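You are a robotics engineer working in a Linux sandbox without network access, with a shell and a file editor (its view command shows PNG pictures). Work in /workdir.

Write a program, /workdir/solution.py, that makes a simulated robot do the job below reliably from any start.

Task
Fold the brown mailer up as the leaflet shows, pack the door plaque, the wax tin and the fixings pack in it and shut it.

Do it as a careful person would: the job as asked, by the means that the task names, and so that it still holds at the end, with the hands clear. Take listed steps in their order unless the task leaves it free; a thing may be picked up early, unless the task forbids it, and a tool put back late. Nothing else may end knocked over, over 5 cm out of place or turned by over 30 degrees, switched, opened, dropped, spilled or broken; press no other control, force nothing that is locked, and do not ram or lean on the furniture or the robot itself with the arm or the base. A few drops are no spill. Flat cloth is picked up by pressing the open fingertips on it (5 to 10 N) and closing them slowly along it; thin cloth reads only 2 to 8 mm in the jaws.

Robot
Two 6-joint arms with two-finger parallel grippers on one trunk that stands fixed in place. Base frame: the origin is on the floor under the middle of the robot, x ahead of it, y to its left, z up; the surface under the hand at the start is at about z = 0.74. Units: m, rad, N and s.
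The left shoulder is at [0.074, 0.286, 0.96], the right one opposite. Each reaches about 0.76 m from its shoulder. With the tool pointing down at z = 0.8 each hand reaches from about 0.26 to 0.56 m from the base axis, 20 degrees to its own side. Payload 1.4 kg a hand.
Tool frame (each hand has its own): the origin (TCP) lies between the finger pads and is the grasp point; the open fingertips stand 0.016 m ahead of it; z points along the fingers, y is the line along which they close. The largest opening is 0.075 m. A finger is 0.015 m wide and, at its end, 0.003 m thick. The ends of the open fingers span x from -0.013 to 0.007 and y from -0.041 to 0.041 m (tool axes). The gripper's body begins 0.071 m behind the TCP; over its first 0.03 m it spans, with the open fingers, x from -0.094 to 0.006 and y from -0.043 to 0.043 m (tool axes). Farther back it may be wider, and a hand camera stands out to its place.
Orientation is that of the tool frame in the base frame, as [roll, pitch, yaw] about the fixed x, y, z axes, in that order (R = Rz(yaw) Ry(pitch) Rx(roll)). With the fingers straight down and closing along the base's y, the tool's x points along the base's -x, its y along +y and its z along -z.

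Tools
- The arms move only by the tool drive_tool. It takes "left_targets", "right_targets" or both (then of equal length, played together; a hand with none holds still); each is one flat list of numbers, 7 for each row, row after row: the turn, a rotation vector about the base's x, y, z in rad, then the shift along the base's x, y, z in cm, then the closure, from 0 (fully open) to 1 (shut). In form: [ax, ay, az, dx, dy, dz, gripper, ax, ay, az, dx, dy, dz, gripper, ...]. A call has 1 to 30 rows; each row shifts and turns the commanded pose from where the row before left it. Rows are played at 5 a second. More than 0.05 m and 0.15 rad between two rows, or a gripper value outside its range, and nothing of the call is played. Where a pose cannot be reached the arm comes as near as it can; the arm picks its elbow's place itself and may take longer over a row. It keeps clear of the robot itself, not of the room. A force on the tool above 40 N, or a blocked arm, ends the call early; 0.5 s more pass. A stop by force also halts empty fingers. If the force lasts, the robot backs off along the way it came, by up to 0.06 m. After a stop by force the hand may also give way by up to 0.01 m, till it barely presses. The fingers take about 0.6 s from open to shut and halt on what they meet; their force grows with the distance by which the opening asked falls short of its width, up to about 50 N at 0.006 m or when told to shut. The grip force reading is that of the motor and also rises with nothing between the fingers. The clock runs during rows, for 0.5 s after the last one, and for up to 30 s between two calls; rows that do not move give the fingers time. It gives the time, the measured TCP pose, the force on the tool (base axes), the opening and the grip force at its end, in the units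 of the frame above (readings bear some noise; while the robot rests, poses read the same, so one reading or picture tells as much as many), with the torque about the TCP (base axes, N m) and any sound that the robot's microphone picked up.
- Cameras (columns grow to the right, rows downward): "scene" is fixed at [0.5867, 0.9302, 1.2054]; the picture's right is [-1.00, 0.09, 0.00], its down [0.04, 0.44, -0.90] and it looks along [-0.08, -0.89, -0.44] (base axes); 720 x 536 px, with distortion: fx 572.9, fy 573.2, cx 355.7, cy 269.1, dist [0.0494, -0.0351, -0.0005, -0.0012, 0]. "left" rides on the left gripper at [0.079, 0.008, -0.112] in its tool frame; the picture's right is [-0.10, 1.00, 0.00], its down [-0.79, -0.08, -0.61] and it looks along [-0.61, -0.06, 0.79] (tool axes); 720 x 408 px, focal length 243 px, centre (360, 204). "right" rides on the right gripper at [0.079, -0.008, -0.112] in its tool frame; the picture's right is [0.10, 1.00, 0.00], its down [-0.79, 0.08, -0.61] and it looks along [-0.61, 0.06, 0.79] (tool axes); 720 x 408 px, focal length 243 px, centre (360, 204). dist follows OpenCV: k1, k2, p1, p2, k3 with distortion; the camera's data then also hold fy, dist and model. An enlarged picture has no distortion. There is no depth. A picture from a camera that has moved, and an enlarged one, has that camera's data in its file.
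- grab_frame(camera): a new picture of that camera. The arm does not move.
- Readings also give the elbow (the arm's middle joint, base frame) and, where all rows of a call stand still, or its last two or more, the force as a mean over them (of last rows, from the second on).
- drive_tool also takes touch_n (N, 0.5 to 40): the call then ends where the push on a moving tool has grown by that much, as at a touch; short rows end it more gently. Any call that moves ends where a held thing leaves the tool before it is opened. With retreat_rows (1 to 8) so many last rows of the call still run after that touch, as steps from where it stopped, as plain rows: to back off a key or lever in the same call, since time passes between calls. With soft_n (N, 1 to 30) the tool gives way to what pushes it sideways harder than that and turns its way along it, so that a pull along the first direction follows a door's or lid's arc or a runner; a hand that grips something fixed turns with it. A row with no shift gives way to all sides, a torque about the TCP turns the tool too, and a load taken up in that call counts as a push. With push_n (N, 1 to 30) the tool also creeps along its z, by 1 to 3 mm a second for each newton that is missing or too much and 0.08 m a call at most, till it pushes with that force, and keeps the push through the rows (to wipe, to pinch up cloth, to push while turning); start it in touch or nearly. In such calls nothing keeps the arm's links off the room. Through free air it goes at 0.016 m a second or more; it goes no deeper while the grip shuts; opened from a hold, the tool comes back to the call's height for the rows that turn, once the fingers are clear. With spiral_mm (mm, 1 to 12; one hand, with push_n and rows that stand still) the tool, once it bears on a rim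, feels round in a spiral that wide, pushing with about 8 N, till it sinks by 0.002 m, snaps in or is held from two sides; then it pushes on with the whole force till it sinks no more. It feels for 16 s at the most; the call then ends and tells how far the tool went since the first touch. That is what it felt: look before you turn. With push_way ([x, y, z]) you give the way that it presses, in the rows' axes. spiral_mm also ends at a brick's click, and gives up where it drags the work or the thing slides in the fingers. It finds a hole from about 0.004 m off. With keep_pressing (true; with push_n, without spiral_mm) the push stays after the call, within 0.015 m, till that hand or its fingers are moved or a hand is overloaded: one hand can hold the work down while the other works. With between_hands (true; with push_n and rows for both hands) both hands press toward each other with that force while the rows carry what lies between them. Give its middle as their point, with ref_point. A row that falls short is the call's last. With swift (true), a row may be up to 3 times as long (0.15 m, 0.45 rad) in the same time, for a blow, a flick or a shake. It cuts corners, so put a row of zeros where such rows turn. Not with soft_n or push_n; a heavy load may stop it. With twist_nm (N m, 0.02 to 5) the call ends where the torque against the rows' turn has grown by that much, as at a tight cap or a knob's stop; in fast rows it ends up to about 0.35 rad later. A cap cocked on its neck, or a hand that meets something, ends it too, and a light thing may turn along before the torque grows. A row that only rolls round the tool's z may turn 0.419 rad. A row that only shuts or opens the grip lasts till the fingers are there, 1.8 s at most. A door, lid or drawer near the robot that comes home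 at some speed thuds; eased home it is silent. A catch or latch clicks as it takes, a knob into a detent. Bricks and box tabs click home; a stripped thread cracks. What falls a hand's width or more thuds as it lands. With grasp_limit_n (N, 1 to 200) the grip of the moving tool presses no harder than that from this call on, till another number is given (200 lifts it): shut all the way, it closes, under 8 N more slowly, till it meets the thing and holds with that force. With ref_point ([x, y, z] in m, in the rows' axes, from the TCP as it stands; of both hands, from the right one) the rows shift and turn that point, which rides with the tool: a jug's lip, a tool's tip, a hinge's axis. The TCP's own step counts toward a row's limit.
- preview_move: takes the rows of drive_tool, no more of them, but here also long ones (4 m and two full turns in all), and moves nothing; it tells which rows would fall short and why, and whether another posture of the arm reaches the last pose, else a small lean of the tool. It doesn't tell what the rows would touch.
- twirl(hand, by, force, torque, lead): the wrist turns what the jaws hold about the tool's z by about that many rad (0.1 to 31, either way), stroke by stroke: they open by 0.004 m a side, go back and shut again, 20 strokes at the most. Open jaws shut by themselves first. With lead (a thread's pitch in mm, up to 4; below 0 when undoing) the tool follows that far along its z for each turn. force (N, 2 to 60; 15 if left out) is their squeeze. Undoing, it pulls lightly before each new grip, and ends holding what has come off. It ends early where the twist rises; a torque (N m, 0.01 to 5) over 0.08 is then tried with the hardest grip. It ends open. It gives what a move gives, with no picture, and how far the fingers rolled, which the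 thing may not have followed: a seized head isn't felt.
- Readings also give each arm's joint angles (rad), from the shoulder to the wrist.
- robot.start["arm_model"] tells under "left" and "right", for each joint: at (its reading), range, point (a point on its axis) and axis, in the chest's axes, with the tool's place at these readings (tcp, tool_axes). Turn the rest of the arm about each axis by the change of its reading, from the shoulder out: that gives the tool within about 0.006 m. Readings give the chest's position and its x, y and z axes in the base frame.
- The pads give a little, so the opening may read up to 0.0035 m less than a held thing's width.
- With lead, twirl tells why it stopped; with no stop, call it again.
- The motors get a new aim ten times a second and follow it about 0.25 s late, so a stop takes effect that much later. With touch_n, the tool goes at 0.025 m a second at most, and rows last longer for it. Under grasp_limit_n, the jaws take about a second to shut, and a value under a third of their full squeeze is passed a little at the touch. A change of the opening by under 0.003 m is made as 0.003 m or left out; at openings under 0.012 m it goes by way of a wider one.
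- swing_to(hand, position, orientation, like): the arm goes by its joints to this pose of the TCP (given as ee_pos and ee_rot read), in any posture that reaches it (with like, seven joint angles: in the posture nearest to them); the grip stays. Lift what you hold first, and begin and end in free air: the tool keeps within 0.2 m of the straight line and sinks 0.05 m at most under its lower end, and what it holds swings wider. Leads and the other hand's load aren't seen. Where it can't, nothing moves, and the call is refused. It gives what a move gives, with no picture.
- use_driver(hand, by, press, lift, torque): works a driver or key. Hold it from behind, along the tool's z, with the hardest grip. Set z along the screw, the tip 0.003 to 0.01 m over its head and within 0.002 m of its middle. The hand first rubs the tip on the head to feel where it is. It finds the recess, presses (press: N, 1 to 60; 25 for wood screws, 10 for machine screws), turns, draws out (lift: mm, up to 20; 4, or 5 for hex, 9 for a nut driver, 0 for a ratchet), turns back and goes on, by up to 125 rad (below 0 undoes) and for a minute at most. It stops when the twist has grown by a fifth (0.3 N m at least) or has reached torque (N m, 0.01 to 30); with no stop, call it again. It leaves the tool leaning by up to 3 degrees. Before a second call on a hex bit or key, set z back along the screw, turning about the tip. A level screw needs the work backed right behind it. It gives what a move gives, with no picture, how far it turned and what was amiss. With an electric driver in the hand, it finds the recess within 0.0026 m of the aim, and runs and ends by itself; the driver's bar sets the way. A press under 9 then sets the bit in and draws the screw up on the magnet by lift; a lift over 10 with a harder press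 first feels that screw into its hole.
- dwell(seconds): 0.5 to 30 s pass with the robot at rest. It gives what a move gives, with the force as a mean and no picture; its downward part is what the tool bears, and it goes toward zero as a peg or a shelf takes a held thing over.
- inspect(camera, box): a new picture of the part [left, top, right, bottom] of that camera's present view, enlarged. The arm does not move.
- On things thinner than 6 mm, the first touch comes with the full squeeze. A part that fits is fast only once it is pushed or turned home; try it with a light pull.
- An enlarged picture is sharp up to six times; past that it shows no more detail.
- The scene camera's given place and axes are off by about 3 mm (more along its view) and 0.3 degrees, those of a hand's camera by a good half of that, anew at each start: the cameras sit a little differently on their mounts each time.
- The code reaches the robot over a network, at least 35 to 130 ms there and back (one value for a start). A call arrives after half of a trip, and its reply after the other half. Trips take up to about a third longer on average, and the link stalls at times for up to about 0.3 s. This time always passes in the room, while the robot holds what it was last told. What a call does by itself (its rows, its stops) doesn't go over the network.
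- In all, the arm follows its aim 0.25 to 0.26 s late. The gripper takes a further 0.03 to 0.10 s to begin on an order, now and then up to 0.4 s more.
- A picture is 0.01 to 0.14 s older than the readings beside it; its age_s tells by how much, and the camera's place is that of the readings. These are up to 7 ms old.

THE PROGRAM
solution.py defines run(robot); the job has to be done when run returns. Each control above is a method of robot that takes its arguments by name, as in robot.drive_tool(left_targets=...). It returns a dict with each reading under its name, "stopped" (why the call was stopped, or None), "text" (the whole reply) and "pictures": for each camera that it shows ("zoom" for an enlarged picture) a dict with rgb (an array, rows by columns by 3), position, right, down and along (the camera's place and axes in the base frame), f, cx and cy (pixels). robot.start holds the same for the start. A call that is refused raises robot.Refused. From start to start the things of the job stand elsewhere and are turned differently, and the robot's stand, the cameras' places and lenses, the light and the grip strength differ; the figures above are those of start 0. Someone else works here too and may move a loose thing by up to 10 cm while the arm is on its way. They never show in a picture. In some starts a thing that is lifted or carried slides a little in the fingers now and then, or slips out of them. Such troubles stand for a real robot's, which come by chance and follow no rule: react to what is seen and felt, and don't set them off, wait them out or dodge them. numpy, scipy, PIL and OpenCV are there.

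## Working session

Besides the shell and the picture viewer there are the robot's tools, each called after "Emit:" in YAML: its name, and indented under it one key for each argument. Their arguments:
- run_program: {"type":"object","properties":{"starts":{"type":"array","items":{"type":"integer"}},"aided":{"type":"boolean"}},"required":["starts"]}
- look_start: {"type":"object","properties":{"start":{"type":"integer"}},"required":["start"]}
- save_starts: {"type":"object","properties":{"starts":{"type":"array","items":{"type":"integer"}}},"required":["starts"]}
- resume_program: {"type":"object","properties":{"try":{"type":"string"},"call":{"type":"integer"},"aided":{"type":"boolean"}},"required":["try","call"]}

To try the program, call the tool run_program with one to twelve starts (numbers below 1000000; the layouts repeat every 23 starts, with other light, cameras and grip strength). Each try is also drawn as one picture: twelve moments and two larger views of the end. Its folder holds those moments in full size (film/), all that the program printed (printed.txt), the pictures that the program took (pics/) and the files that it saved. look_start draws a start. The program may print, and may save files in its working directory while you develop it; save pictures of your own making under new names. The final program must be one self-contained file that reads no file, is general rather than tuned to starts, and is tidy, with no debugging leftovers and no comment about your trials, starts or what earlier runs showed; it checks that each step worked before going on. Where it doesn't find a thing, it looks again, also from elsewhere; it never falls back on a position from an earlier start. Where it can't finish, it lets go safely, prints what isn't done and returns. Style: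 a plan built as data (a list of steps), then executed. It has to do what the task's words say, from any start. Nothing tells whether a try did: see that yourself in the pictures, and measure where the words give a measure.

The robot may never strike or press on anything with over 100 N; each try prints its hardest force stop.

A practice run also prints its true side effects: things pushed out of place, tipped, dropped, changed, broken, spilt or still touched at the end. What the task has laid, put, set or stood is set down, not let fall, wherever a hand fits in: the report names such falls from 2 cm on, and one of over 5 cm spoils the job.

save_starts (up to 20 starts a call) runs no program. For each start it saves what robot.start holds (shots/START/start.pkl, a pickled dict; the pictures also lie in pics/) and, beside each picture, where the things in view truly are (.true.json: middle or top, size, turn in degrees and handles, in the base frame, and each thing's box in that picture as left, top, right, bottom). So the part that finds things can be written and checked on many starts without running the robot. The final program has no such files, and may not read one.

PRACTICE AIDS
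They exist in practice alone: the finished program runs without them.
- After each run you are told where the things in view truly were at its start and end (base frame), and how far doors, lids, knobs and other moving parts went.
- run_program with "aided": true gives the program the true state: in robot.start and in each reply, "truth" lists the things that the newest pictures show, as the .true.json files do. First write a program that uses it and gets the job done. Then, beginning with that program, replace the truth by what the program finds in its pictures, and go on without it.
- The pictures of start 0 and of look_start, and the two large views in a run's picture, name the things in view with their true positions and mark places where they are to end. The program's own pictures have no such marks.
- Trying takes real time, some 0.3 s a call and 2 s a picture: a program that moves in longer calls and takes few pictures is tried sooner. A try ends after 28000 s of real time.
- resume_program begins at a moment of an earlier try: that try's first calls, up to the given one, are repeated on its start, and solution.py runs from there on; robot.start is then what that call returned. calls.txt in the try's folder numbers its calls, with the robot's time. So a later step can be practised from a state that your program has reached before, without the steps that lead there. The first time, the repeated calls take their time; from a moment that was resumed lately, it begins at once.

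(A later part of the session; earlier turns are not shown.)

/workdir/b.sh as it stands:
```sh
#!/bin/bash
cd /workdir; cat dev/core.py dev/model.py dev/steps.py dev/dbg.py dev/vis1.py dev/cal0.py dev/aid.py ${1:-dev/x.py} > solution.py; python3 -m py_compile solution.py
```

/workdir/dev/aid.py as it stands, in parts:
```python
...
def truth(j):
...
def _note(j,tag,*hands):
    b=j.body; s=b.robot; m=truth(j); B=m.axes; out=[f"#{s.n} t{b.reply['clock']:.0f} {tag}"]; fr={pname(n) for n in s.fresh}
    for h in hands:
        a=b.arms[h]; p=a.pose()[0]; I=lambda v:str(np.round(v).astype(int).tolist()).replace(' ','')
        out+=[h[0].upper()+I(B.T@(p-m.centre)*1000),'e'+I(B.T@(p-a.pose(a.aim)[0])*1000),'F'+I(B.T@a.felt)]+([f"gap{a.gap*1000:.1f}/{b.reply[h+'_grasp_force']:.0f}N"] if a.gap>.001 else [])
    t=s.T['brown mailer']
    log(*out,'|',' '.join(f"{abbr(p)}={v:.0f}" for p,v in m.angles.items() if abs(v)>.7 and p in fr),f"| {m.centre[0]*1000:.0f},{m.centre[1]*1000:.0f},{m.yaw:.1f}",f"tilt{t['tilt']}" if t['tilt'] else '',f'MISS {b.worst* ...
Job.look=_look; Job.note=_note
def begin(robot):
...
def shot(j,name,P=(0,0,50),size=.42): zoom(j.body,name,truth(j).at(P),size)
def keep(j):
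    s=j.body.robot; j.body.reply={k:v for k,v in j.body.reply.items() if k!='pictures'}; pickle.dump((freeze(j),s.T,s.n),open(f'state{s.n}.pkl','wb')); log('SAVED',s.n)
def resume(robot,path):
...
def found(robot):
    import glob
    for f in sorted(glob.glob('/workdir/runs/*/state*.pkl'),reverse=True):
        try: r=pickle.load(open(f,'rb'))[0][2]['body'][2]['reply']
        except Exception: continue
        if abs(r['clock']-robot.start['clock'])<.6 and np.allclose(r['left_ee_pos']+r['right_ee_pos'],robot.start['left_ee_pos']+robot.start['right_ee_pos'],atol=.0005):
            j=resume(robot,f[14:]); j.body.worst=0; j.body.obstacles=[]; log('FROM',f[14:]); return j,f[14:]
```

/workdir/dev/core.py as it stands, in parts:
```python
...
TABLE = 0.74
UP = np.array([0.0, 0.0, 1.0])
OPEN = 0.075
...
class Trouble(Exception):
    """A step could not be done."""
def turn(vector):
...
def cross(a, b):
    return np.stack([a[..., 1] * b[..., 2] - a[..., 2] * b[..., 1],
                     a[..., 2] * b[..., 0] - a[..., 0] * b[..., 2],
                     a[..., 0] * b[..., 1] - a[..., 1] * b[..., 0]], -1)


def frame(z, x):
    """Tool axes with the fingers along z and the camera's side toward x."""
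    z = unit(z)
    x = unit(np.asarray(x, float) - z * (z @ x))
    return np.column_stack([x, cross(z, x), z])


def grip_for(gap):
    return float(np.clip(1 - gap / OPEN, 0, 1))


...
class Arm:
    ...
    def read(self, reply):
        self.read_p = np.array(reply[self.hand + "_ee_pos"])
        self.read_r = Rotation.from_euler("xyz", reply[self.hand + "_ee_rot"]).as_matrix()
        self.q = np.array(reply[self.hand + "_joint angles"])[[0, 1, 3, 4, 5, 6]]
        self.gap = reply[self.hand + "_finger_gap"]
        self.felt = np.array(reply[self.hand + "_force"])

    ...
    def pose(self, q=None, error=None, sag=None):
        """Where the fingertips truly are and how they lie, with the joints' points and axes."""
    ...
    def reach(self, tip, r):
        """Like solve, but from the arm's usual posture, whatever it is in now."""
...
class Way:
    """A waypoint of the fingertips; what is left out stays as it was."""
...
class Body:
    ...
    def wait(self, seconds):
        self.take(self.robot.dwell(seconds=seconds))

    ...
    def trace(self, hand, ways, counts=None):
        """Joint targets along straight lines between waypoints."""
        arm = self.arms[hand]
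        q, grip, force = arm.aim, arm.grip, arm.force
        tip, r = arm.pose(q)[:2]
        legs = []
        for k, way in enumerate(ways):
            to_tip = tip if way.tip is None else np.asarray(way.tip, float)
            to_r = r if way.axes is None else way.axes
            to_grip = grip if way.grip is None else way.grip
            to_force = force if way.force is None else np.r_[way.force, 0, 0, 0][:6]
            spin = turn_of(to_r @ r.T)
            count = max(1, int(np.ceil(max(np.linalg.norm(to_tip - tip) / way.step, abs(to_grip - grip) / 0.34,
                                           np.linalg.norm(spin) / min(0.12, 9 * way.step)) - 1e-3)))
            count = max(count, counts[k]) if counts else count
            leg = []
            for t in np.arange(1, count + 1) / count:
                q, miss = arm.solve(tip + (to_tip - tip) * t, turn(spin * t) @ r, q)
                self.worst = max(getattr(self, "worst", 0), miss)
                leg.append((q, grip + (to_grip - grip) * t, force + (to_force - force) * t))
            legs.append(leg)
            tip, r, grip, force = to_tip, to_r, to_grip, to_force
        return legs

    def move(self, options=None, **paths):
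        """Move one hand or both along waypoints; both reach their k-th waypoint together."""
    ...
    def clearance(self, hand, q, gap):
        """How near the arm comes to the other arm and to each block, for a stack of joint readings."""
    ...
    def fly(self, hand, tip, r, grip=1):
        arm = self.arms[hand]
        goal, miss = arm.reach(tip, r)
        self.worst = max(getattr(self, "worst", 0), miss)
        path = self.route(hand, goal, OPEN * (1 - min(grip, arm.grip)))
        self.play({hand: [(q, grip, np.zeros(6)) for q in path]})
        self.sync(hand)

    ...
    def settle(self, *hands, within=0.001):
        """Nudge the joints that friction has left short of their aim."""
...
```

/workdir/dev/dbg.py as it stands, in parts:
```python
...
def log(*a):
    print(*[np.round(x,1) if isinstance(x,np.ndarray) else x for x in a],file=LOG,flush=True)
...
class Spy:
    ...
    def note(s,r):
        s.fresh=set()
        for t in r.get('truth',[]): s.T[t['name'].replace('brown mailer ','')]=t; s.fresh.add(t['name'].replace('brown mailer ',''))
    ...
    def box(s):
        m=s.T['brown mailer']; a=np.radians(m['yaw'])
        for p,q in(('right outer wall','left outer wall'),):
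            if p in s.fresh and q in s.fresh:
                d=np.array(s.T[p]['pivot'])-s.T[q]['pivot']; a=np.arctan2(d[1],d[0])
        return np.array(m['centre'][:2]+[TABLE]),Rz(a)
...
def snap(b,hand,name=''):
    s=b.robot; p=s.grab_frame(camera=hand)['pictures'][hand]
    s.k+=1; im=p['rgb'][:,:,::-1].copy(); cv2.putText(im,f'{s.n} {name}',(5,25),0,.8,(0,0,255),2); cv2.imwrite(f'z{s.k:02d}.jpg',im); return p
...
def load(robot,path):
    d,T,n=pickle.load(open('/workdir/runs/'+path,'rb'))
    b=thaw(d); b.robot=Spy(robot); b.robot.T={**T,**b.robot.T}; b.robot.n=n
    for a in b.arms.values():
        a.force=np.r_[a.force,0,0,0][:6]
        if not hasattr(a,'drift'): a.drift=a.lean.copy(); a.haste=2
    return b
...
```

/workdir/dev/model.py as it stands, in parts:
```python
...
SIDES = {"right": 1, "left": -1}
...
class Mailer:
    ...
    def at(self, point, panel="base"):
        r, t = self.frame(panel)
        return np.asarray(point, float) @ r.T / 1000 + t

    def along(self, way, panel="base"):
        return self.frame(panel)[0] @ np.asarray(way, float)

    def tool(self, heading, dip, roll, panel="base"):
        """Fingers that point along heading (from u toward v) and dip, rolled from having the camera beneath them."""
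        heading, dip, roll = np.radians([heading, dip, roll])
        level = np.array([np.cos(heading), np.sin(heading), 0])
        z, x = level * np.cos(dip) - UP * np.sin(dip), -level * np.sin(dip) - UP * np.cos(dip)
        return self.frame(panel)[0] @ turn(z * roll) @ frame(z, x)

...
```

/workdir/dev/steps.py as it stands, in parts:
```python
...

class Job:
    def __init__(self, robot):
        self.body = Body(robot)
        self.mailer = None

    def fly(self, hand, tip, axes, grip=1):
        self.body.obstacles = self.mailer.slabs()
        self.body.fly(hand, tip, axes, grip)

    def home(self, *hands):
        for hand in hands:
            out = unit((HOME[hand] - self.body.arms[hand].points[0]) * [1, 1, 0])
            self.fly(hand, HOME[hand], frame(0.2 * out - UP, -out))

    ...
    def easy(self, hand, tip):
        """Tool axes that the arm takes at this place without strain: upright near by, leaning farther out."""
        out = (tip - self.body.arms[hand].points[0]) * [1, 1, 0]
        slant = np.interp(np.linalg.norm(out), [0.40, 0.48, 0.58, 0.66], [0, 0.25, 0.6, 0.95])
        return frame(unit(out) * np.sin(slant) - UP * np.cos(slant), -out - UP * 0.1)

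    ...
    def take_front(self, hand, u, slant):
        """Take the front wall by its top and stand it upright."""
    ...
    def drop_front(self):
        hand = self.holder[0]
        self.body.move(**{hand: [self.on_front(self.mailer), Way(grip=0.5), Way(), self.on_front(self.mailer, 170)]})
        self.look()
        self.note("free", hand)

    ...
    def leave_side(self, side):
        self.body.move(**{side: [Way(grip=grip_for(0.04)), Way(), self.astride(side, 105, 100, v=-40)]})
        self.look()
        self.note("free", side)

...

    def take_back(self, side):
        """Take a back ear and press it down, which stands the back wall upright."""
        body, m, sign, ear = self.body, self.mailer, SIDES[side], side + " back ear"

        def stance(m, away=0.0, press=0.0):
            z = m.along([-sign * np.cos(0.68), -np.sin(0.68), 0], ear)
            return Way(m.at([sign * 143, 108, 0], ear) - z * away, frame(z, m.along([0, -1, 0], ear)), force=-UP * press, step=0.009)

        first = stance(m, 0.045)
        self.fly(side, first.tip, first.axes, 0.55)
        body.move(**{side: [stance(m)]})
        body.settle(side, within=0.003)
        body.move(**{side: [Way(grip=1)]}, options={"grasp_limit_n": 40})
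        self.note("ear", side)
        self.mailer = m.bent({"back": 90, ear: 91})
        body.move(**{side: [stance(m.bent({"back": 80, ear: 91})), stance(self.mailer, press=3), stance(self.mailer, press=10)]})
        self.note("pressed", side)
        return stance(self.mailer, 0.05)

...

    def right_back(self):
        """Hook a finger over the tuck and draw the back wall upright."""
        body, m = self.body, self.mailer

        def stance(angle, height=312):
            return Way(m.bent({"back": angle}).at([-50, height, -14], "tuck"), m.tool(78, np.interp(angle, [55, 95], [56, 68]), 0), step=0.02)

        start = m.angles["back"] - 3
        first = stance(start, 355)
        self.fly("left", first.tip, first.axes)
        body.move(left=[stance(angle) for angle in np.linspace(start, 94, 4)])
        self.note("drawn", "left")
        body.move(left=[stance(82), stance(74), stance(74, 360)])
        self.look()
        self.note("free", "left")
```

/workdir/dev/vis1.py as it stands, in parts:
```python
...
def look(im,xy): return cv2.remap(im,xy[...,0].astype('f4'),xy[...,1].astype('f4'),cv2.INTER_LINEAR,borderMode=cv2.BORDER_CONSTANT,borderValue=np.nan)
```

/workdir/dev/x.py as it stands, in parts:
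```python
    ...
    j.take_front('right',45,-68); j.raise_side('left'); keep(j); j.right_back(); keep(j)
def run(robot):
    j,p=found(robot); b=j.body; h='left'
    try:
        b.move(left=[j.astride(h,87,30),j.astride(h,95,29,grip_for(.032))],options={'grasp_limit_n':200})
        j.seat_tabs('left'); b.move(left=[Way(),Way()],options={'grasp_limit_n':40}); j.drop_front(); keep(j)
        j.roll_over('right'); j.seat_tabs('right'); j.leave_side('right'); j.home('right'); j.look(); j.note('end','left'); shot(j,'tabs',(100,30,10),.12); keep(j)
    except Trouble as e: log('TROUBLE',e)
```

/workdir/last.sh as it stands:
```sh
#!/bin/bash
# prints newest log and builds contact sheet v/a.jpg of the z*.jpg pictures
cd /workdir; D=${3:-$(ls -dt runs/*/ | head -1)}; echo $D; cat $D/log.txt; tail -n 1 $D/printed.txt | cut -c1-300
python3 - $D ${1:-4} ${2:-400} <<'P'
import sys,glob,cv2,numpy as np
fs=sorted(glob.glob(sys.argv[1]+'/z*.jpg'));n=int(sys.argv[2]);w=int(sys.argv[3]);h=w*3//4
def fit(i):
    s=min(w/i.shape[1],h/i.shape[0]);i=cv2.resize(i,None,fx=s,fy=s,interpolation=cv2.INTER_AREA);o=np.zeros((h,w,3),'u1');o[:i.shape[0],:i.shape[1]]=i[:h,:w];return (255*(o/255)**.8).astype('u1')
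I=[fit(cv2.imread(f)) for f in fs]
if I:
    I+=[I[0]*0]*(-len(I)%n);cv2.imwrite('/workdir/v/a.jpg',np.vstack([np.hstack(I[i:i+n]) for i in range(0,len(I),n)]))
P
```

```bash
cd /workdir && python3 - <<'E'
import json
d=json.load(open('shots/20/pics/000_scene.true.json'))
print(d.keys())
for k,v in d.items():
    if isinstance(v,list):
        for t in v:
            if isinstance(t,dict) and ('mailer' not in t['name'] or t['name'] in('brown mailer','brown mailer lid')): print(t)
E
```

```text
dict_keys(['time_s', 'things'])
{'name': 'brown mailer', 'centre': [0.36, 0.133, 0.741], 'size': [0.216, 0.133, 0.003], 'yaw': -57.0, 'tilt': 0, 'foot_top_z': [0.74, 0.743], 'box': [351, 307, 511, 383]}
{'name': 'door plaque', 'centre': [0.31, -0.181, 0.765], 'size': [0.1, 0.05, 0.016], 'yaw': -156.0, 'tilt': 0, 'foot_top_z': [0.757, 0.773], 'box': [425, 254, 484, 273]}
{'name': 'wax tin', 'centre': [0.338, -0.256, 0.765], 'size': [0.05, 0.05, 0.016], 'yaw': -159.0, 'tilt': 0, 'foot_top_z': [0.757, 0.773], 'box': [426, 246, 451, 259]}
{'name': 'fixings pack', 'centre': [0.367, -0.33, 0.765], 'size': [0.065, 0.042, 0.016], 'yaw': -164.0, 'tilt': 0, 'foot_top_z': [0.757, 0.773], 'box': [409, 237, 443, 250]}
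{'name': 'order board', 'centre': [0.338, -0.256, 0.748], 'size': [0.13, 0.24, 0.017], 'yaw': -159.0, 'tilt': 0, 'foot_top_z': [0.74, 0.757], 'box': [391, 241, 494, 284]}
```

```bash
cd /workdir && python3 - <<'E'
import re
s=open('dev/steps.py').read()
a=s.index('    def take_back(self'); b=s.index('    def right_back(self')
s=s[:a]+s[b:]
s=s.replace('''

class Job:''','''
BOARD = TABLE + 0.017
# Length and width of each thing, its place along the mailer and the hand's sideways lean there.
THINGS = {"door plaque": (0.100, 0.050, -57, 12), "wax tin": (0.050, 0.050, 4, 4), "fixings pack": (0.065, 0.042, 62, -8)}


def leaning(heading, lean, side):
    """Fingers that point down, lean toward a heading (rad) and sideways (degrees), and close across that heading."""
    ahead = turn(UP * heading)[:, 0]
    return turn(ahead * np.radians(side)) @ turn(cross(ahead, UP) * np.radians(lean)) @ frame(-UP, -ahead)


class Job:''')
s+='''
    def grasp_of(self, name, centre, heading):
        """The hand's attitude on a thing: as nearly as it reaches the one that it needs in the box."""
        arm, (length, width, _, side) = self.body.arms["right"], THINGS[name]
        headings = heading + np.arange(0, 6.2, np.pi if length > width else np.pi / 6)
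        choices = [(abs(lean - 28) + 2 * abs(tilt - side / 2), way, lean, tilt) for way in headings
                   for lean in (28, 20, 12, 4, -4, -10) for tilt in (side / 2, -6, 6)]
        self.body.obstacles = []
        for _, way, lean, tilt in sorted(choices):
            axes = leaning(way, lean, tilt)
            found = [arm.reach(centre + UP * rise, axes) for rise in (0, 0.05)]
            joints = np.array([q for q, _ in found])
            if (max(miss for _, miss in found) < 0.001 and np.minimum(joints - arm.low, arm.high - joints).min() > 0.12
                    and joints[:, 2].min() > 0.55 and self.body.clearance("right", joints, OPEN)[:, 2:].min() > 0.012):
                log("grasp", name, round(np.degrees(way)), lean, tilt, np.round(joints[0], 2))
                return axes
        raise Trouble(f"the {name} is out of reach")

    def pick(self, name):
        body, arm, width = self.body, self.body.arms["right"], THINGS[name][1]
        centre, heading = self.find(name)
        axes = self.grasp_of(name, centre, heading)
        self.fly("right", centre + UP * 0.045, axes, grip_for(width + 0.022))
        body.move(right=[Way(centre + UP * 0.022, step=0.008)])
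        body.settle("right")
        body.move(right=[Way(centre + UP * 0.002, step=0.007), Way(centre - UP * 0.004, step=0.003), Way(force=-UP * 2), Way()])
        self.note("board", "right")
        body.move(right=[Way(np.r_[centre[:2], arm.pose()[0][2] + 0.002], force=np.zeros(3)), Way(grip=1)], options={"grasp_limit_n": 14})
        body.wait(0.5)
        self.note("grasp", "right")
        if abs(arm.gap - width) > 0.007:
            raise Trouble(f"the {name} is not in the hand")
        body.move(right=[Way(centre + UP * 0.05)], options={"holding": True})

    def put(self, name):
        body, m, (_, width, u, side) = self.body, self.mailer, THINGS[name]
        axes = leaning(np.radians(m.yaw + 90), 28, side)

        def above(w):
            return m.at([u, 2, w])

        self.fly("right", above(125), axes)
        body.move(right=[Way(above(90))], options={"holding": True})
        body.settle("right", within=0.002)
        self.note("over", "right")
        body.move(right=[Way(above(16)), Way(above(5), step=0.004), Way(force=-UP * 3), Way()], options={"holding": True})
        self.note("down", "right")
        body.move(right=[Way(grip=grip_for(width + 0.008), force=np.zeros(3)), Way(), Way(above(30)), Way(above(110), step=0.016)])
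        self.note("free", "right")

    def fold_wing(self, side, gap=0.048):
        """Sweep a wing round with one finger while the other comes behind the lid, then squeeze it well over."""
        body, m, sign, wing = self.body, self.mailer, SIDES[side], side + " wing"
        axes = m.tool(90 + 90 * sign, 20 if side == "right" else 36, 0)

        def stance(out, ahead, height, push=(0, 0), gap=gap):
            across = m.along([0, 0, gap / 2], "lid")
            force = m.along([sign * push[0], 0, push[1]], "lid")
            return Way(m.at([sign * (97 + out), 139.5 + height, ahead], "lid") - across, axes, grip_for(gap), np.r_[force, cross(across, force)], 0.009)

        first = stance(48, -28, 50)
        self.fly(side, first.tip, axes, first.grip)
        body.settle(side, within=0.002)
        self.note("behind", side)
        for angle, radius, height in ((0, 48, 50), (20, 47, 50), (45, 44, 52), (70, 41, 56), (90, 39, 60), (115, 43, 66), (135, 55, 70)):
            c, s = np.cos(np.radians(angle)), np.sin(np.radians(angle))
            body.move(**{side: [stance(radius * c + 3 * s, radius * s - 3 * c, height, np.array([-s, c]) * 180 / radius * min(1, angle / 20))]})
            self.note(str(angle), side)
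        body.move(**{side: [stance(-55, 39, 70)]})
        self.note("in", side)
        body.move(**{side: [stance(-55, 26, 70, gap=0.03), Way()]})
        self.note("squeezed", side)
        body.wait(6)
        self.note("held", side)
        shot(self, wing, (0, 40, 110), 0.4)
        body.move(**{side: [stance(-50, 42, 70), stance(-20, 42, 66), stance(25, 42, 64)]})
        self.look()
        self.note("free", side)

    def crease_tuck(self, top=104):
        """Take the tuck by its end and roll it over."""
        body, m = self.body, self.mailer

        def stance(angle, u=74, moment=0.0):
            bent = m.bent({"tuck": angle})
            axes = turn(m.along([np.radians(m.angles["back"] + m.angles["lid"] + angle - 90), 0, 0])) @ m.tool(180, 10, 0)
            return Way(bent.at([u, 300, 0], "tuck"), axes, force=np.r_[0, 0, 0, m.along([moment, 0, 0])])

        start = m.angles["tuck"]
        first = stance(start, 120)
        self.fly("right", first.tip, first.axes, 0.45)
        body.move(right=[stance(start)])
        body.settle("right", within=0.002)
        body.move(right=[Way(grip=1)], options={"grasp_limit_n": 40})
        self.note("grasp", "right")
        for angle in np.linspace(start + 20, top, 5):
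            body.move(right=[stance(angle, moment=0.26)])
            self.note(f"{angle:.0f}", "right")
        body.wait(5)
        self.note("held", "right")
        shot(self, "tuck", (0, 20, 130), 0.4)
        body.move(right=[stance(80), stance(58), Way(grip=0.65), Way(), stance(58, 125)])
        self.look()
        self.note("free", "right")
'''
open('dev/steps.py','w').write(s)
s=open('dev/core.py').read()
s=s.replace("to_force = force if way.force is None else np.r_[way.force, 0, 0, 0][:6]","to_force = force if way.force is None else np.r_[way.force, 0, 0, 0][:6]")
open('dev/core.py','w').write(s)
s=open('dev/aid.py').read()
s+='''def _find(j,name):
    t=j.body.robot.T[name]; return np.array(t['centre']),np.radians(t['yaw'])
Job.find=_find
def things(j):
    m=truth(j)
    for n in THINGS:
        t=j.body.robot.T[n]; log('  ',n,'' if n in j.body.robot.fresh else '?',m.axes.T@(np.array(t['centre'])-m.centre)*1000,round(t['yaw']-m.yaw),t['tilt'])
'''
open('dev/aid.py','w').write(s)
s=open('dev/x.py').read()
s=s[:s.index('def run(robot)')]+'''def run(robot):
    j,p=found(robot); b=j.body
    try:
        j.leave_side('left'); j.home('left')
        for n in THINGS:
            j.pick(n); j.put(n); things(j)
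        shot(j,'packed'); snap(b,'right'); keep(j)
        j.take_front('right',45,-68); keep(j); j.fold_wing('left'); keep(j)
    except Trouble as e: log('TROUBLE',e)
'''
open('dev/x.py','w').write(s)
E
./b.sh
```

```text
(no output)
```

Emit:
resume_program:
  try: "072_start20"
  call: 318
  aided: true

```text
start 20: the program ran to its end; ended at 747 s after 50 calls; force stops 0; side effects: none; picture: runs/073_start20/film.png
truly, at the start (base frame, m): brown mailer middle [0.36, 0.133, 0.741], turned -57.0 degrees; door plaque middle [0.31, -0.181, 0.765], turned -156.0 degrees; brown mailer inside top [0.363, 0.135, 0.743], turned -57.0 degrees; wax tin middle [0.338, -0.256, 0.765], turned -159.0 degrees; fixings pack middle [0.367, -0.33, 0.765], turned -164.0 degrees; order board middle [0.338, -0.256, 0.748], turned -159.0 degrees; brown mailer front wall middle [0.273, 0.077, 0.741], turned to 0.0 degrees (shut 90.0, open 0.0); brown mailer right front ear middle [0.348, -0.036, 0.741], turned to -0.0 degrees (shut 90.0, open 0.0); brown mailer left front ear middle [0.201, 0.19, 0.741], turned to -0.0 degrees (shut 90.0, open 0.0); brown mailer right outer wall middle [0.439, 0.011, 0.741], turned to 0.0 degrees (shut 90.0, open 0.0); brown mailer right inner wall middle [0.482, -0.055, 0.741], turned to 0.0 degrees (shut 90.0, open 0.0); brown mailer right wall top middle [0.461, -0.022, 0.741], turned to 0.0 degrees (shut 90.0, open 0.0); brown mailer left outer wall middle [0.28, 0.254, 0.741], turned to 0.0 degrees (shut 90.0, open 0.0); brown mailer back wall middle [0.446, 0.189, 0.741], turned to -0.0 degrees (shut 90.0, open 0.0); brown mailer left wall top middle [0.258, 0.288, 0.741], turned to 0.0 degrees (shut 90.0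, open 0.0); brown mailer right back ear middle [0.519, 0.075, 0.741], turned to 0.0 degrees (shut 90.0, open 0.0)
truly, at the end (base frame, m): brown mailer middle [0.392, 0.148, 0.741], turned -90.0 degrees; fixings pack middle [0.332, -0.275, 0.765], turned -169.0 degrees; order board middle [0.338, -0.256, 0.748], turned -159.0 degrees; brown mailer left lid wing middle [0.46, 0.273, 0.88], turned to 0.0 degrees (shut 90.0, open 0.0); blue t-shirt middle [0.61, -0.507, 0.751], its own corners (two of the hem, then the upper outer ends) [[0.564, -0.35, 0.749], [0.656, -0.35, 0.75], [0.71, -0.452, 0.75], [0.509, -0.452, 0.75]], the middle of its top edge [0.61, -0.324, 0.742], 29% lying open; brown mailer left wall top middle [0.393, 0.254, 0.815], turned to 81.7 degrees (shut 90.0, open 0.0); brown mailer left front ear middle [0.356, 0.254, 0.777], turned to 89.6 degrees (shut 90.0, open 0.0); brown mailer left outer wall middle [0.393, 0.257, 0.778], turned to 89.7 degrees (shut 90.0, open 0.0); brown mailer left inner wall middle [0.393, 0.25, 0.779], turned to 97.6 degrees (shut 90.0, open 0.0); brown mailer right outer wall middle [0.391, 0.04, 0.778], turned to 89.7 degrees (shut 90.0, open 0.0); brown mailer right front ear middle [0.355, 0.044, 0.777], turned to 89.6 degrees (shut 90.0, open 0.0); brown mailer right wall top middle [0.392, 0.043, 0.815], turned to 80.6 degrees (shut 90.0, open 0.0); brown mailer right inner wall middle [0.392, 0.047, 0.78], turned to 98.8 degrees (shut 90.0, open 0.0); brown mailer right back ear middle [0.428, 0.043, 0.777], turned to 89.6 degrees (shut 90.0, open 0.0); brown mailer right lid wing middle [0.459, 0.024, 0.88], turned to 0.0 degrees (shut 90.0, open 0.0); brown mailer tuck flap middle [0.46, 0.148, 0.977],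 turned to 0.7 degrees (shut 90.0, open 0.0)
truly, parts that move: brown mailer front wall turns from 90 (shut) to 0 (open) degrees: 0 at the start, 0 to 89 on the way, 89 at the end; brown mailer right front ear turns from 90 (shut) to 0 (open) degrees: -0 at the start, -0 to 89.6 on the way, 89.6 at the end; brown mailer left front ear turns from 90 (shut) to 0 (open) degrees: -0 at the start, -0 to 89.9 on the way, 89.6 at the end; brown mailer right outer wall turns from 90 (shut) to 0 (open) degrees: 0 at the start, 0 to 90 on the way, 89.7 at the end; brown mailer right inner wall turns from 90 (shut) to 0 (open) degrees: 0 at the start, 0 to 110.4 on the way, 98.8 at the end; brown mailer right wall top turns from 90 (shut) to 0 (open) degrees: 0 at the start, 0 to 98.1 on the way, 80.6 at the end; brown mailer left outer wall turns from 90 (shut) to 0 (open) degrees: 0 at the start, 0 to 90.3 on the way, 89.7 at the end; brown mailer back wall turns from 90 (shut) to 0 (open) degrees: -0 at the start, -0 to 89 on the way, 89 at the end
```

```bash
cd /workdir && ./last.sh 3 520
```

```text
runs/073_start20/
FROM 072_start20/state318.pkl
#319 t654 free L[-105,-40,99] e[-1,1,-1] F[0,0,-1] gap39.7/0N | front=89 back=89 lid=1 RFE=90 RT=81 RI=99 LFE=90 LBE=90 LO=90 LT=82 LI=98 | 393,149,-91.0  
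grasp door plaque 24 12 6.0 [0.4 0.3 2.3 0.3 1.4 0. ]
#327 t665 board R[332,-84,20] e[1,-4,0] F[-1,-1,7] gap71.6/0N | front=89 RFE=90 RBE=90 RO=90 RT=81 RI=99 LFE=90 LO=90 LT=82 LI=98 | 393,149,-90.5  
#329 t669 grasp R[331,-83,20] e[1,-3,-1] F[0,1,-1] gap50.2/14N | front=89 RFE=90 RBE=90 RO=90 RT=81 RI=99 LFE=90 LO=90 LT=82 LI=98 | 393,149,-90.5  
#337 t684 over R[-55,4,94] e[1,-1,4] F[2,-2,-1] gap50.2/13N | front=89 back=89 lid=1 RO=90 RT=81 RI=99 LFE=90 LBE=90 LO=90 LT=82 LI=98 | 391,150,-90.3  MISS 3
#338 t687 down R[-57,4,11] e[-2,-1,6] F[0,-1,8] gap50.0/12N | front=89 back=89 lid=1 RFE=90 RBE=90 RO=90 RI=99 LFE=90 LBE=90 LO=90 LT=82 LI=98 | 391,150,-90.3  
#339 t690 free R[-63,8,118] e[-6,4,8] F[3,-1,1] gap58.1/0N | front=89 back=89 lid=1 RO=90 RT=81 RI=99 LFE=90 LBE=90 LO=90 LT=82 LI=98 | 392,149,-90.3  
   door plaque  [-57.    7.7   9.5] -90 0
   wax tin ? [405.2 -52.1  23.5] -69 0
   fixings pack ? [479.1 -22.8  23.5] -74 0
grasp wax tin -69 28 2.0 [0.3 0.3 2.3 0.4 2.1 1.6]
#347 t705 board R[405,-54,20] e[0,-2,0] F[-1,-1,6] gap72.1/0N | RFE=90 RBE=90 RO=90 RT=81 RI=99 LFE=90 LBE=90 LO=90 LT=82 LI=98 | 392,149,-90.3  
#349 t709 grasp R[406,-55,20] e[0,-2,-1] F[-1,1,0] gap48.9/17N | RFE=90 RBE=90 RO=90 RT=81 RI=99 LFE=90 LBE=90 LO=90 LT=82 LI=98 | 392,149,-90.3  
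#356 t722 over R[3,3,88] e[-1,0,-2] F[-1,1,0] gap48.9/16N | front=89 back=89 lid=1 RFE=90 RBE=90 RO=90 RT=81 RI=99 LFE=90 LBE=90 LO=90 LT=82 LI=98 | 392,149,-90.3  
#357 t725 down R[6,1,5] e[2,-2,0] F[-1,-1,9] gap48.9/17N | front=89 back=89 lid=1 RFE=90 RBE=90 RO=90 RT=81 RI=99 LFE=90 LBE=90 LO=90 LT=82 LI=98 | 392,149,-90.3  
#358 t728 free R[4,4,107] e[1,1,-3] F[-1,0,-2] gap58.1/0N | front=89 back=89 lid=1 RFE=90 RBE=90 RO=90 RT=81 RI=99 LFE=90 LO=90 LT=82 LI=98 | 392,148,-90.5  
   door plaque  [-58.1   8.5   9.5] -89 0
   wax tin ? [404.5 -50.3  23.5] -68 0
   fixings pack ? [478.2 -20.6  23.5] -73 0
grasp fixings pack 16 28 -4.0 [-0.1  0.2  2.5 -0.1  1.4 -0.3]
#366 t742 board R[478,-23,20] e[0,-2,0] F[0,-1,9] gap64.0/0N | RFE=90 RBE=90 RO=90 RT=81 RI=99 LFE=90 LBE=90 LO=90 LT=82 LI=98 | 392,148,-90.5  
#368 t747 grasp R[478,-24,20] e[-1,-3,-2] F[0,0,-1] | RFE=90 RBE=90 RO=90 RT=81 RI=99 LFE=90 LBE=90 LO=90 LT=82 LI=98 | 392,148,-90.5  
TROUBLE the fixings pack is not in the hand
```

```bash
cd /workdir && python3 - <<'E'
s=open('dev/aid.py').read()
s=s.replace("""def _find(j,name):
""","""def _find(j,name):
    b=j.body; t=b.robot.T[name]
    j.fly('right',np.array([.36,-.22,.93]),j.easy('right',np.array([.36,-.22,.93]))); b.robot.grab_frame(camera='right')
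""")
s=s.replace("Job.look=_look; Job.note=_note","""def _note2(j,tag,*hands):
    _note(j,tag,*hands)
    if tag=='free': keep(j,False)
Job.look=_look; Job.note=_note2""")
s=s.replace("def keep(j):","def keep(j,say=True):").replace("log('SAVED',s.n)","say and log('SAVED',s.n)")
s=s.replace("for f in sorted(glob.glob('/workdir/runs/*/state*.pkl'),reverse=True):","for f in sorted(glob.glob('/workdir/runs/*/state*.pkl'),reverse=True)[:1500]:")
open('dev/aid.py','w').write(s)
E
./b.sh
```

```text
(no output)
```

Emit:
resume_program:
  try: "072_start20"
  call: 318
  aided: true

```text
start 20: the program ran to its end; ended at 747 s after 52 calls; force stops 0; side effects: none; picture: runs/074_start20/film.png
truly, at the start (base frame, m): brown mailer middle [0.36, 0.133, 0.741], turned -57.0 degrees; door plaque middle [0.31, -0.181, 0.765], turned -156.0 degrees; brown mailer inside top [0.363, 0.135, 0.743], turned -57.0 degrees; wax tin middle [0.338, -0.256, 0.765], turned -159.0 degrees; fixings pack middle [0.367, -0.33, 0.765], turned -164.0 degrees; order board middle [0.338, -0.256, 0.748], turned -159.0 degrees; brown mailer front wall middle [0.273, 0.077, 0.741], turned to 0.0 degrees (shut 90.0, open 0.0); brown mailer right front ear middle [0.348, -0.036, 0.741], turned to -0.0 degrees (shut 90.0, open 0.0); brown mailer left front ear middle [0.201, 0.19, 0.741], turned to -0.0 degrees (shut 90.0, open 0.0); brown mailer right outer wall middle [0.439, 0.011, 0.741], turned to 0.0 degrees (shut 90.0, open 0.0); brown mailer right inner wall middle [0.482, -0.055, 0.741], turned to 0.0 degrees (shut 90.0, open 0.0); brown mailer right wall top middle [0.461, -0.022, 0.741], turned to 0.0 degrees (shut 90.0, open 0.0); brown mailer left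 outer wall middle [0.28, 0.254, 0.741], turned to 0.0 degrees (shut 90.0, open 0.0); brown mailer back wall middle [0.446, 0.189, 0.741], turned to -0.0 degrees (shut 90.0, open 0.0); brown mailer left wall top middle [0.258, 0.288, 0.741], turned to 0.0 degrees (shut 90.0, open 0.0); brown mailer right back ear middle [0.519, 0.075, 0.741], turned to 0.0 degrees (shut 90.0, open 0.0)
truly, at the end (base frame, m): brown mailer middle [0.393, 0.149, 0.741], turned -90.0 degrees; fixings pack middle [0.332, -0.275, 0.765], turned -170.0 degrees; order board middle [0.338, -0.256, 0.748], turned -159.0 degrees; brown mailer left lid wing middle [0.462, 0.273, 0.88], turned to 0.0 degrees (shut 90.0, open 0.0); blue t-shirt middle [0.61, -0.507, 0.751], its own corners (two of the hem, then the upper outer ends) [[0.564, -0.35, 0.749], [0.656, -0.35, 0.75], [0.71, -0.452, 0.75], [0.509, -0.452, 0.75]], the middle of its top edge [0.61, -0.324, 0.742], 29% lying open; brown mailer left wall top middle [0.394, 0.254, 0.815], turned to 81.7 degrees (shut 90.0, open 0.0); brown mailer left front ear middle [0.357, 0.254, 0.777], turned to 89.6 degrees (shut 90.0, open 0.0); brown mailer left outer wall middle [0.394, 0.257, 0.778], turned to 89.7 degrees (shut 90.0, open 0.0); brown mailer left inner wall middle [0.394, 0.25, 0.779], turned to 97.6 degrees (shut 90.0, open 0.0); brown mailer right outer wall middle [0.392, 0.04, 0.778], turned to 89.7 degrees (shut 90.0, open 0.0); brown mailer right front ear middle [0.356, 0.044, 0.777], turned to 89.6 degrees (shut 90.0, open 0.0); brown mailer right wall top middle [0.392, 0.043, 0.815], turned to 80.6 degrees (shut 90.0, open 0.0); brown mailer right inner wall middle [0.393, 0.047, 0.78], turned to 98.8 degrees (shut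 90.0, open 0.0); brown mailer right back ear middle [0.429, 0.043, 0.777], turned to 89.6 degrees (shut 90.0, open 0.0); brown mailer right lid wing middle [0.46, 0.023, 0.88], turned to 0.0 degrees (shut 90.0, open 0.0); brown mailer tuck flap middle [0.461, 0.148, 0.977], turned to 0.7 degrees (shut 90.0, open 0.0)
truly, parts that move: brown mailer front wall turns from 90 (shut) to 0 (open) degrees: 0 at the start, 0 to 89 on the way, 89 at the end; brown mailer right front ear turns from 90 (shut) to 0 (open) degrees: -0 at the start, -0 to 89.6 on the way, 89.6 at the end; brown mailer left front ear turns from 90 (shut) to 0 (open) degrees: -0 at the start, -0 to 89.6 on the way, 89.6 at the end; brown mailer right outer wall turns from 90 (shut) to 0 (open) degrees: 0 at the start, 0 to 89.7 on the way, 89.7 at the end; brown mailer right inner wall turns from 90 (shut) to 0 (open) degrees: 0 at the start, 0 to 98.8 on the way, 98.8 at the end; brown mailer right wall top turns from 90 (shut) to 0 (open) degrees: 0 at the start, 0 to 80.6 on the way, 80.6 at the end; brown mailer left outer wall turns from 90 (shut) to 0 (open) degrees: 0 at the start, 0 to 89.7 on the way, 89.7 at the end; brown mailer back wall turns from 90 (shut) to 0 (open) degrees: -0 at the start, -0 to 88.9 on the way, 88.9 at the end
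```

```bash
cd /workdir && ./last.sh 3 520 | sed -e 's/ RFE=90//; s/ RBE=90//; s/ RO=90//; s/ RT=8.//; s/ RI=9.//; s/ LFE=90//; s/ LBE=90//; s/ LO=90//; s/ LT=8.//; s/ LI=9.//' | tail -n +14
```

```text
#349 t706 board R[406,-53,20] e[1,-2,0] F[0,0,4] gap72.1/0N | | 393,149,-90.5  
#351 t710 grasp R[407,-54,20] e[2,-3,-2] F[1,2,1] gap48.9/17N | | 393,149,-90.5  
#357 t721 over R[5,1,90] e[1,-1,0] F[0,0,-1] gap48.9/17N | front=89 back=89 lid=1 | 393,149,-90.5  
#358 t724 down R[5,0,6] e[1,-2,1] F[1,-1,5] gap48.9/16N | front=89 back=89 | 393,149,-90.5  
#359 t727 free R[2,2,107] e[-2,0,-3] F[0,0,0] gap58.1/0N | front=89 back=89 lid=1 | 393,149,-90.5  
   door plaque  [-58.1   7.5   9.5] 271 0
   wax tin  [6.  1.1 9.5] 0 0
   fixings pack  [479.2 -21.6  23.5] -73 0
grasp fixings pack 16 28 -4.0 [-0.1  0.2  2.5 -0.1  1.4 -0.3]
#368 t741 board R[478,-24,20] e[-1,-3,1] F[1,-1,8] gap64.0/0N | | 393,149,-90.5  
#370 t747 grasp R[477,-25,22] e[-2,-3,0] F[0,0,0] | | 393,149,-90.5  
TROUBLE the fixings pack is not in the hand
```

```bash
cd /workdir && python3 - <<'E'
s=open('dev/aid.py').read()
s=s.replace("""    b=j.body; t=b.robot.T[name]
    j.fly('right',np.array([.36,-.22,.93]),j.easy('right',np.array([.36,-.22,.93]))); b.robot.grab_frame(camera='right')
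""","""    j.body.robot.grab_frame(camera='right')
""")
s=s.replace("""for p,v in m.angles.items() if abs(v)>.7 and p in fr)""","""for p,v in m.angles.items() if abs(v)>.7 and p in fr and not(m.angles['right inner']>95 and m.angles['left inner']>95 and abs(v-{'outer':90,'top':81,'inner':98.5,'ear':90}.get(p.split()[-1],999))<2))""")
open('dev/aid.py','w').write(s)
s=open('dev/steps.py').read()
s=s.replace('''        axes = self.grasp_of(name, centre, heading)
        self.fly("right", centre + UP * 0.045, axes, grip_for(width + 0.022))
        body.move(right=[Way(centre + UP * 0.022, step=0.008)])
        body.settle("right")
''','''        for _ in range(5):
            axes, expected = self.grasp_of(name, centre, heading), centre
            self.fly("right", centre + UP * 0.045, axes, grip_for(width + 0.022))
            body.move(right=[Way(centre + UP * 0.022, step=0.008)])
            body.settle("right")
            centre, heading = self.find(name)
            if np.linalg.norm(centre - expected) < 0.006:
                break
            body.move(right=[Way(expected + UP * 0.05)])
''')
open('dev/steps.py','w').write(s)
s=open('dev/x.py').read()
s=s[:s.index('def run(robot)')]+'''def run(robot):
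    j,p=found(robot); b=j.body
    try:
        for n in ['fixings pack']:
            j.pick(n); j.put(n); snap(b,'right'); things(j)
        j.take_front('right',45,-68); keep(j); j.fold_wing('left')
        j.home('left'); j.drop_front(); j.home('right'); j.take_front('left',-45,77); keep(j); j.fold_wing('right'); j.crease_tuck()
    except Trouble as e: log('TROUBLE',e)
'''
open('dev/x.py','w').write(s)
E
./b.sh
```

```text
(no output)
```

Emit:
resume_program:
  try: "074_start20"
  call: 359
  aided: true

```text
start 20: the program crashed; ended at 727 s after 0 calls; force stops 0; side effects: none; picture: runs/075_start20/film.png
truly, at the start (base frame, m): brown mailer middle [0.36, 0.133, 0.741], turned -57.0 degrees; door plaque middle [0.31, -0.181, 0.765], turned -156.0 degrees; brown mailer inside top [0.363, 0.135, 0.743], turned -57.0 degrees; wax tin middle [0.338, -0.256, 0.765], turned -159.0 degrees; fixings pack middle [0.367, -0.33, 0.765], turned -164.0 degrees; order board middle [0.338, -0.256, 0.748], turned -159.0 degrees; brown mailer front wall middle [0.273, 0.077, 0.741], turned to 0.0 degrees (shut 90.0, open 0.0); brown mailer right front ear middle [0.348, -0.036, 0.741], turned to -0.0 degrees (shut 90.0, open 0.0); brown mailer left front ear middle [0.201, 0.19, 0.741], turned to -0.0 degrees (shut 90.0, open 0.0); brown mailer right outer wall middle [0.439, 0.011, 0.741], turned to 0.0 degrees (shut 90.0, open 0.0); brown mailer right inner wall middle [0.482, -0.055, 0.741], turned to 0.0 degrees (shut 90.0, open 0.0); brown mailer right wall top middle [0.461, -0.022, 0.741], turned to 0.0 degrees (shut 90.0, open 0.0); brown mailer left outer wall middle [0.28, 0.254, 0.741], turned to 0.0 degrees (shut 90.0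, open 0.0); brown mailer back wall middle [0.446, 0.189, 0.741], turned to -0.0 degrees (shut 90.0, open 0.0); brown mailer left wall top middle [0.258, 0.288, 0.741], turned to 0.0 degrees (shut 90.0, open 0.0); brown mailer right back ear middle [0.519, 0.075, 0.741], turned to 0.0 degrees (shut 90.0, open 0.0)
truly, at the end (base frame, m): brown mailer middle [0.393, 0.149, 0.741], turned -90.0 degrees; door plaque middle [0.399, 0.207, 0.751], turned -179.0 degrees; brown mailer inside top [0.397, 0.149, 0.743], turned -90.0 degrees; wax tin middle [0.395, 0.143, 0.751], turned -91.0 degrees; fixings pack middle [0.367, -0.33, 0.765], turned -164.0 degrees; brown mailer lid middle [0.461, 0.148, 0.879], turned to 1.0 degrees (shut 90.0, open 0.0); brown mailer front wall middle [0.325, 0.149, 0.778], turned to 89.0 degrees (shut 90.0, open 0.0); brown mailer back wall middle [0.46, 0.148, 0.778], turned to 88.9 degrees (shut 90.0, open 0.0); brown mailer right wall top middle [0.392, 0.044, 0.815], turned to 80.6 degrees (shut 90.0, open 0.0); brown mailer left wall top middle [0.393, 0.254, 0.815], turned to 81.7 degrees (shut 90.0, open 0.0); brown mailer right inner wall middle [0.392, 0.047, 0.78], turned to 98.8 degrees (shut 90.0, open 0.0); brown mailer left inner wall middle [0.393, 0.25, 0.779], turned to 97.6 degrees (shut 90.0, open 0.0); brown mailer right outer wall middle [0.392, 0.04, 0.778], turned to 89.7 degrees (shut 90.0, open 0.0); brown mailer right front ear middle [0.355, 0.044, 0.777], turned to 89.6 degrees (shut 90.0, open 0.0); brown mailer tuck flap middle [0.46, 0.148, 0.977], turned to 0.7 degrees (shut 90.0, open 0.0); brown mailer right back ear middle [0.429, 0.043, 0.777], turned to 89.6 degrees (shut 90.0, open 0.0)
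truly, parts that move: brown mailer front wall turns from 90 (shut) to 0 (open) degrees: 0 at the start, 0 to 89 on the way, 89 at the end; brown mailer right front ear turns from 90 (shut) to 0 (open) degrees: -0 at the start, -0 to 89.6 on the way, 89.6 at the end; brown mailer left front ear turns from 90 (shut) to 0 (open) degrees: -0 at the start, -0 to 89.6 on the way, 89.6 at the end; brown mailer right outer wall turns from 90 (shut) to 0 (open) degrees: 0 at the start, 0 to 89.7 on the way, 89.7 at the end; brown mailer right inner wall turns from 90 (shut) to 0 (open) degrees: 0 at the start, 0 to 98.8 on the way, 98.8 at the end; brown mailer right wall top turns from 90 (shut) to 0 (open) degrees: 0 at the start, 0 to 80.6 on the way, 80.6 at the end; brown mailer left outer wall turns from 90 (shut) to 0 (open) degrees: 0 at the start, 0 to 89.7 on the way, 89.7 at the end; brown mailer back wall turns from 90 (shut) to 0 (open) degrees: -0 at the start, -0 to 88.9 on the way, 88.9 at the end
Traceback (most recent call last):
  File "solution.py", line 1164, in run
    j,p=found(robot); b=j.body
    ^^^
TypeError: cannot unpack non-iterable NoneType object
```

```bash
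cd /workdir && ./last.sh 2 600
```

```text
runs/075_start20/
TypeError: cannot unpack non-iterable NoneType object
```

```bash
cd /workdir && ls runs/074_start20/*.pkl; grep -n -E "^ *35[6-9]|^ *360" runs/074_start20/calls.txt | cut -c1-150; python3 - <<'E'
import pickle
r=pickle.load(open('runs/074_start20/state359.pkl','rb'))[0][2]['body'][2]['reply']; print(r['clock'],r['left_ee_pos'],r['right_ee_pos'])
E
```

```text
runs/074_start20/rec.pkl
runs/074_start20/state319.pkl
runs/074_start20/state340.pkl
runs/074_start20/state359.pkl
356:356 720.1 s dwell
357:357 721.1 s drive_tool
358:358 724.2 s drive_tool
359:359 727.2 s drive_tool
360:360 732.0 s drive_tool
727.2 [0.2897, 0.5071, 0.9869] [0.3865, 0.145, 0.8668]
```

```bash
cd /workdir && sed -i 's/atol=.0005/atol=.004/' dev/aid.py && cat >> dev/aid.py <<'E'
_found=found
def found(robot):
    r=_found(robot)
    if r is None: log('NOT FOUND',robot.start['clock'],robot.start['left_ee_pos'],robot.start['right_ee_pos'])
    return r
E
./b.sh
```

```text
(no output)
```

Emit:
resume_program:
  try: "074_start20"
  call: 359
  aided: true

```text
start 20: the program ran to its end; ended at 885 s after 88 calls; force stops 0; side effects: mailer front is still touched; mailer flap is still touched; picture: runs/076_start20/film.png
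truly, at the start (base frame, m): brown mailer middle [0.36, 0.133, 0.741], turned -57.0 degrees; door plaque middle [0.31, -0.181, 0.765], turned -156.0 degrees; brown mailer inside top [0.363, 0.135, 0.743], turned -57.0 degrees; wax tin middle [0.338, -0.256, 0.765], turned -159.0 degrees; fixings pack middle [0.367, -0.33, 0.765], turned -164.0 degrees; order board middle [0.338, -0.256, 0.748], turned -159.0 degrees; brown mailer front wall middle [0.273, 0.077, 0.741], turned to 0.0 degrees (shut 90.0, open 0.0); brown mailer right front ear middle [0.348, -0.036, 0.741], turned to -0.0 degrees (shut 90.0, open 0.0); brown mailer left front ear middle [0.201, 0.19, 0.741], turned to -0.0 degrees (shut 90.0, open 0.0); brown mailer right outer wall middle [0.439, 0.011, 0.741], turned to 0.0 degrees (shut 90.0, open 0.0); brown mailer right inner wall middle [0.482, -0.055, 0.741], turned to 0.0 degrees (shut 90.0, open 0.0); brown mailer right wall top middle [0.461, -0.022, 0.741], turned to 0.0 degrees (shut 90.0, open 0.0); brown mailer left outer wall middle [0.28, 0.254, 0.741], turned to 0.0 degrees (shut 90.0, open 0.0); brown mailer back wall middle [0.446, 0.189, 0.741], turned to -0.0 degrees (shut 90.0, open 0.0); brown mailer left wall top middle [0.258, 0.288, 0.741], turned to 0.0 degrees (shut 90.0, open 0.0); brown mailer right back ear middle [0.519, 0.075, 0.741], turned to 0.0 degrees (shut 90.0, open 0.0)
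truly, at the end (base frame, m): brown mailer middle [0.377, 0.148, 0.743], turned -87.0 degrees; door plaque middle [0.38, 0.207, 0.752], turned -176.0 degrees; wax tin middle [0.379, 0.144, 0.752], turned -86.0 degrees; fixings pack middle [0.388, 0.086, 0.752], turned -177.0 degrees; brown mailer front wall middle [0.309, 0.144, 0.779], turned to 87.1 degrees (shut 90.0, open 0.0); brown mailer left front ear middle [0.334, 0.251, 0.779], turned to 89.6 degrees (shut 90.0, open 0.0); brown mailer left wall top middle [0.372, 0.253, 0.816], turned to 81.7 degrees (shut 90.0, open 0.0); brown mailer right lid wing middle [0.415, 0.052, 0.878], turned to 88.2 degrees (shut 90.0, open 0.0); brown mailer left inner wall middle [0.372, 0.249, 0.78], turned to 97.6 degrees (shut 90.0, open 0.0); brown mailer left outer wall middle [0.372, 0.256, 0.779], turned to 89.7 degrees (shut 90.0, open 0.0); brown mailer tuck flap middle [0.399, 0.15, 0.956], turned to 62.3 degrees (shut 90.0, open 0.0); brown mailer right wall top middle [0.383, 0.043, 0.817], turned to 80.6 degrees (shut 90.0, open 0.0); brown mailer back wall middle [0.444, 0.151, 0.779], turned to 89.7 degrees (shut 90.0, open 0.0); brown mailer left lid wing middle [0.421, 0.273, 0.878], turned to 22.2 degrees (shut 90.0, open 0.0); brown mailer lid middle [0.437, 0.151, 0.879], turned to 7.2 degrees (shut 90.0, open 0.0); brown mailer right front ear middle [0.345, 0.041, 0.78], turned to 89.6 degrees (shut 90.0, open 0.0)
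truly, parts that move: brown mailer front wall turns from 90 (shut) to 0 (open) degrees: 0 at the start, 0 to 91 on the way, 87.1 at the end; brown mailer right front ear turns from 90 (shut) to 0 (open) degrees: -0 at the start, -0 to 89.6 on the way, 89.6 at the end; brown mailer left front ear turns from 90 (shut) to 0 (open) degrees: -0 at the start, -0 to 89.6 on the way, 89.6 at the end; brown mailer right outer wall turns from 90 (shut) to 0 (open) degrees: 0 at the start, 0 to 89.7 on the way, 89.7 at the end; brown mailer right inner wall turns from 90 (shut) to 0 (open) degrees: 0 at the start, 0 to 98.8 on the way, 98.8 at the end; brown mailer right wall top turns from 90 (shut) to 0 (open) degrees: 0 at the start, 0 to 80.6 on the way, 80.6 at the end; brown mailer left outer wall turns from 90 (shut) to 0 (open) degrees: 0 at the start, 0 to 89.7 on the way, 89.7 at the end; brown mailer back wall turns from 90 (shut) to 0 (open) degrees: -0 at the start, -0 to 91.1 on the way, 89.7 at the end
```

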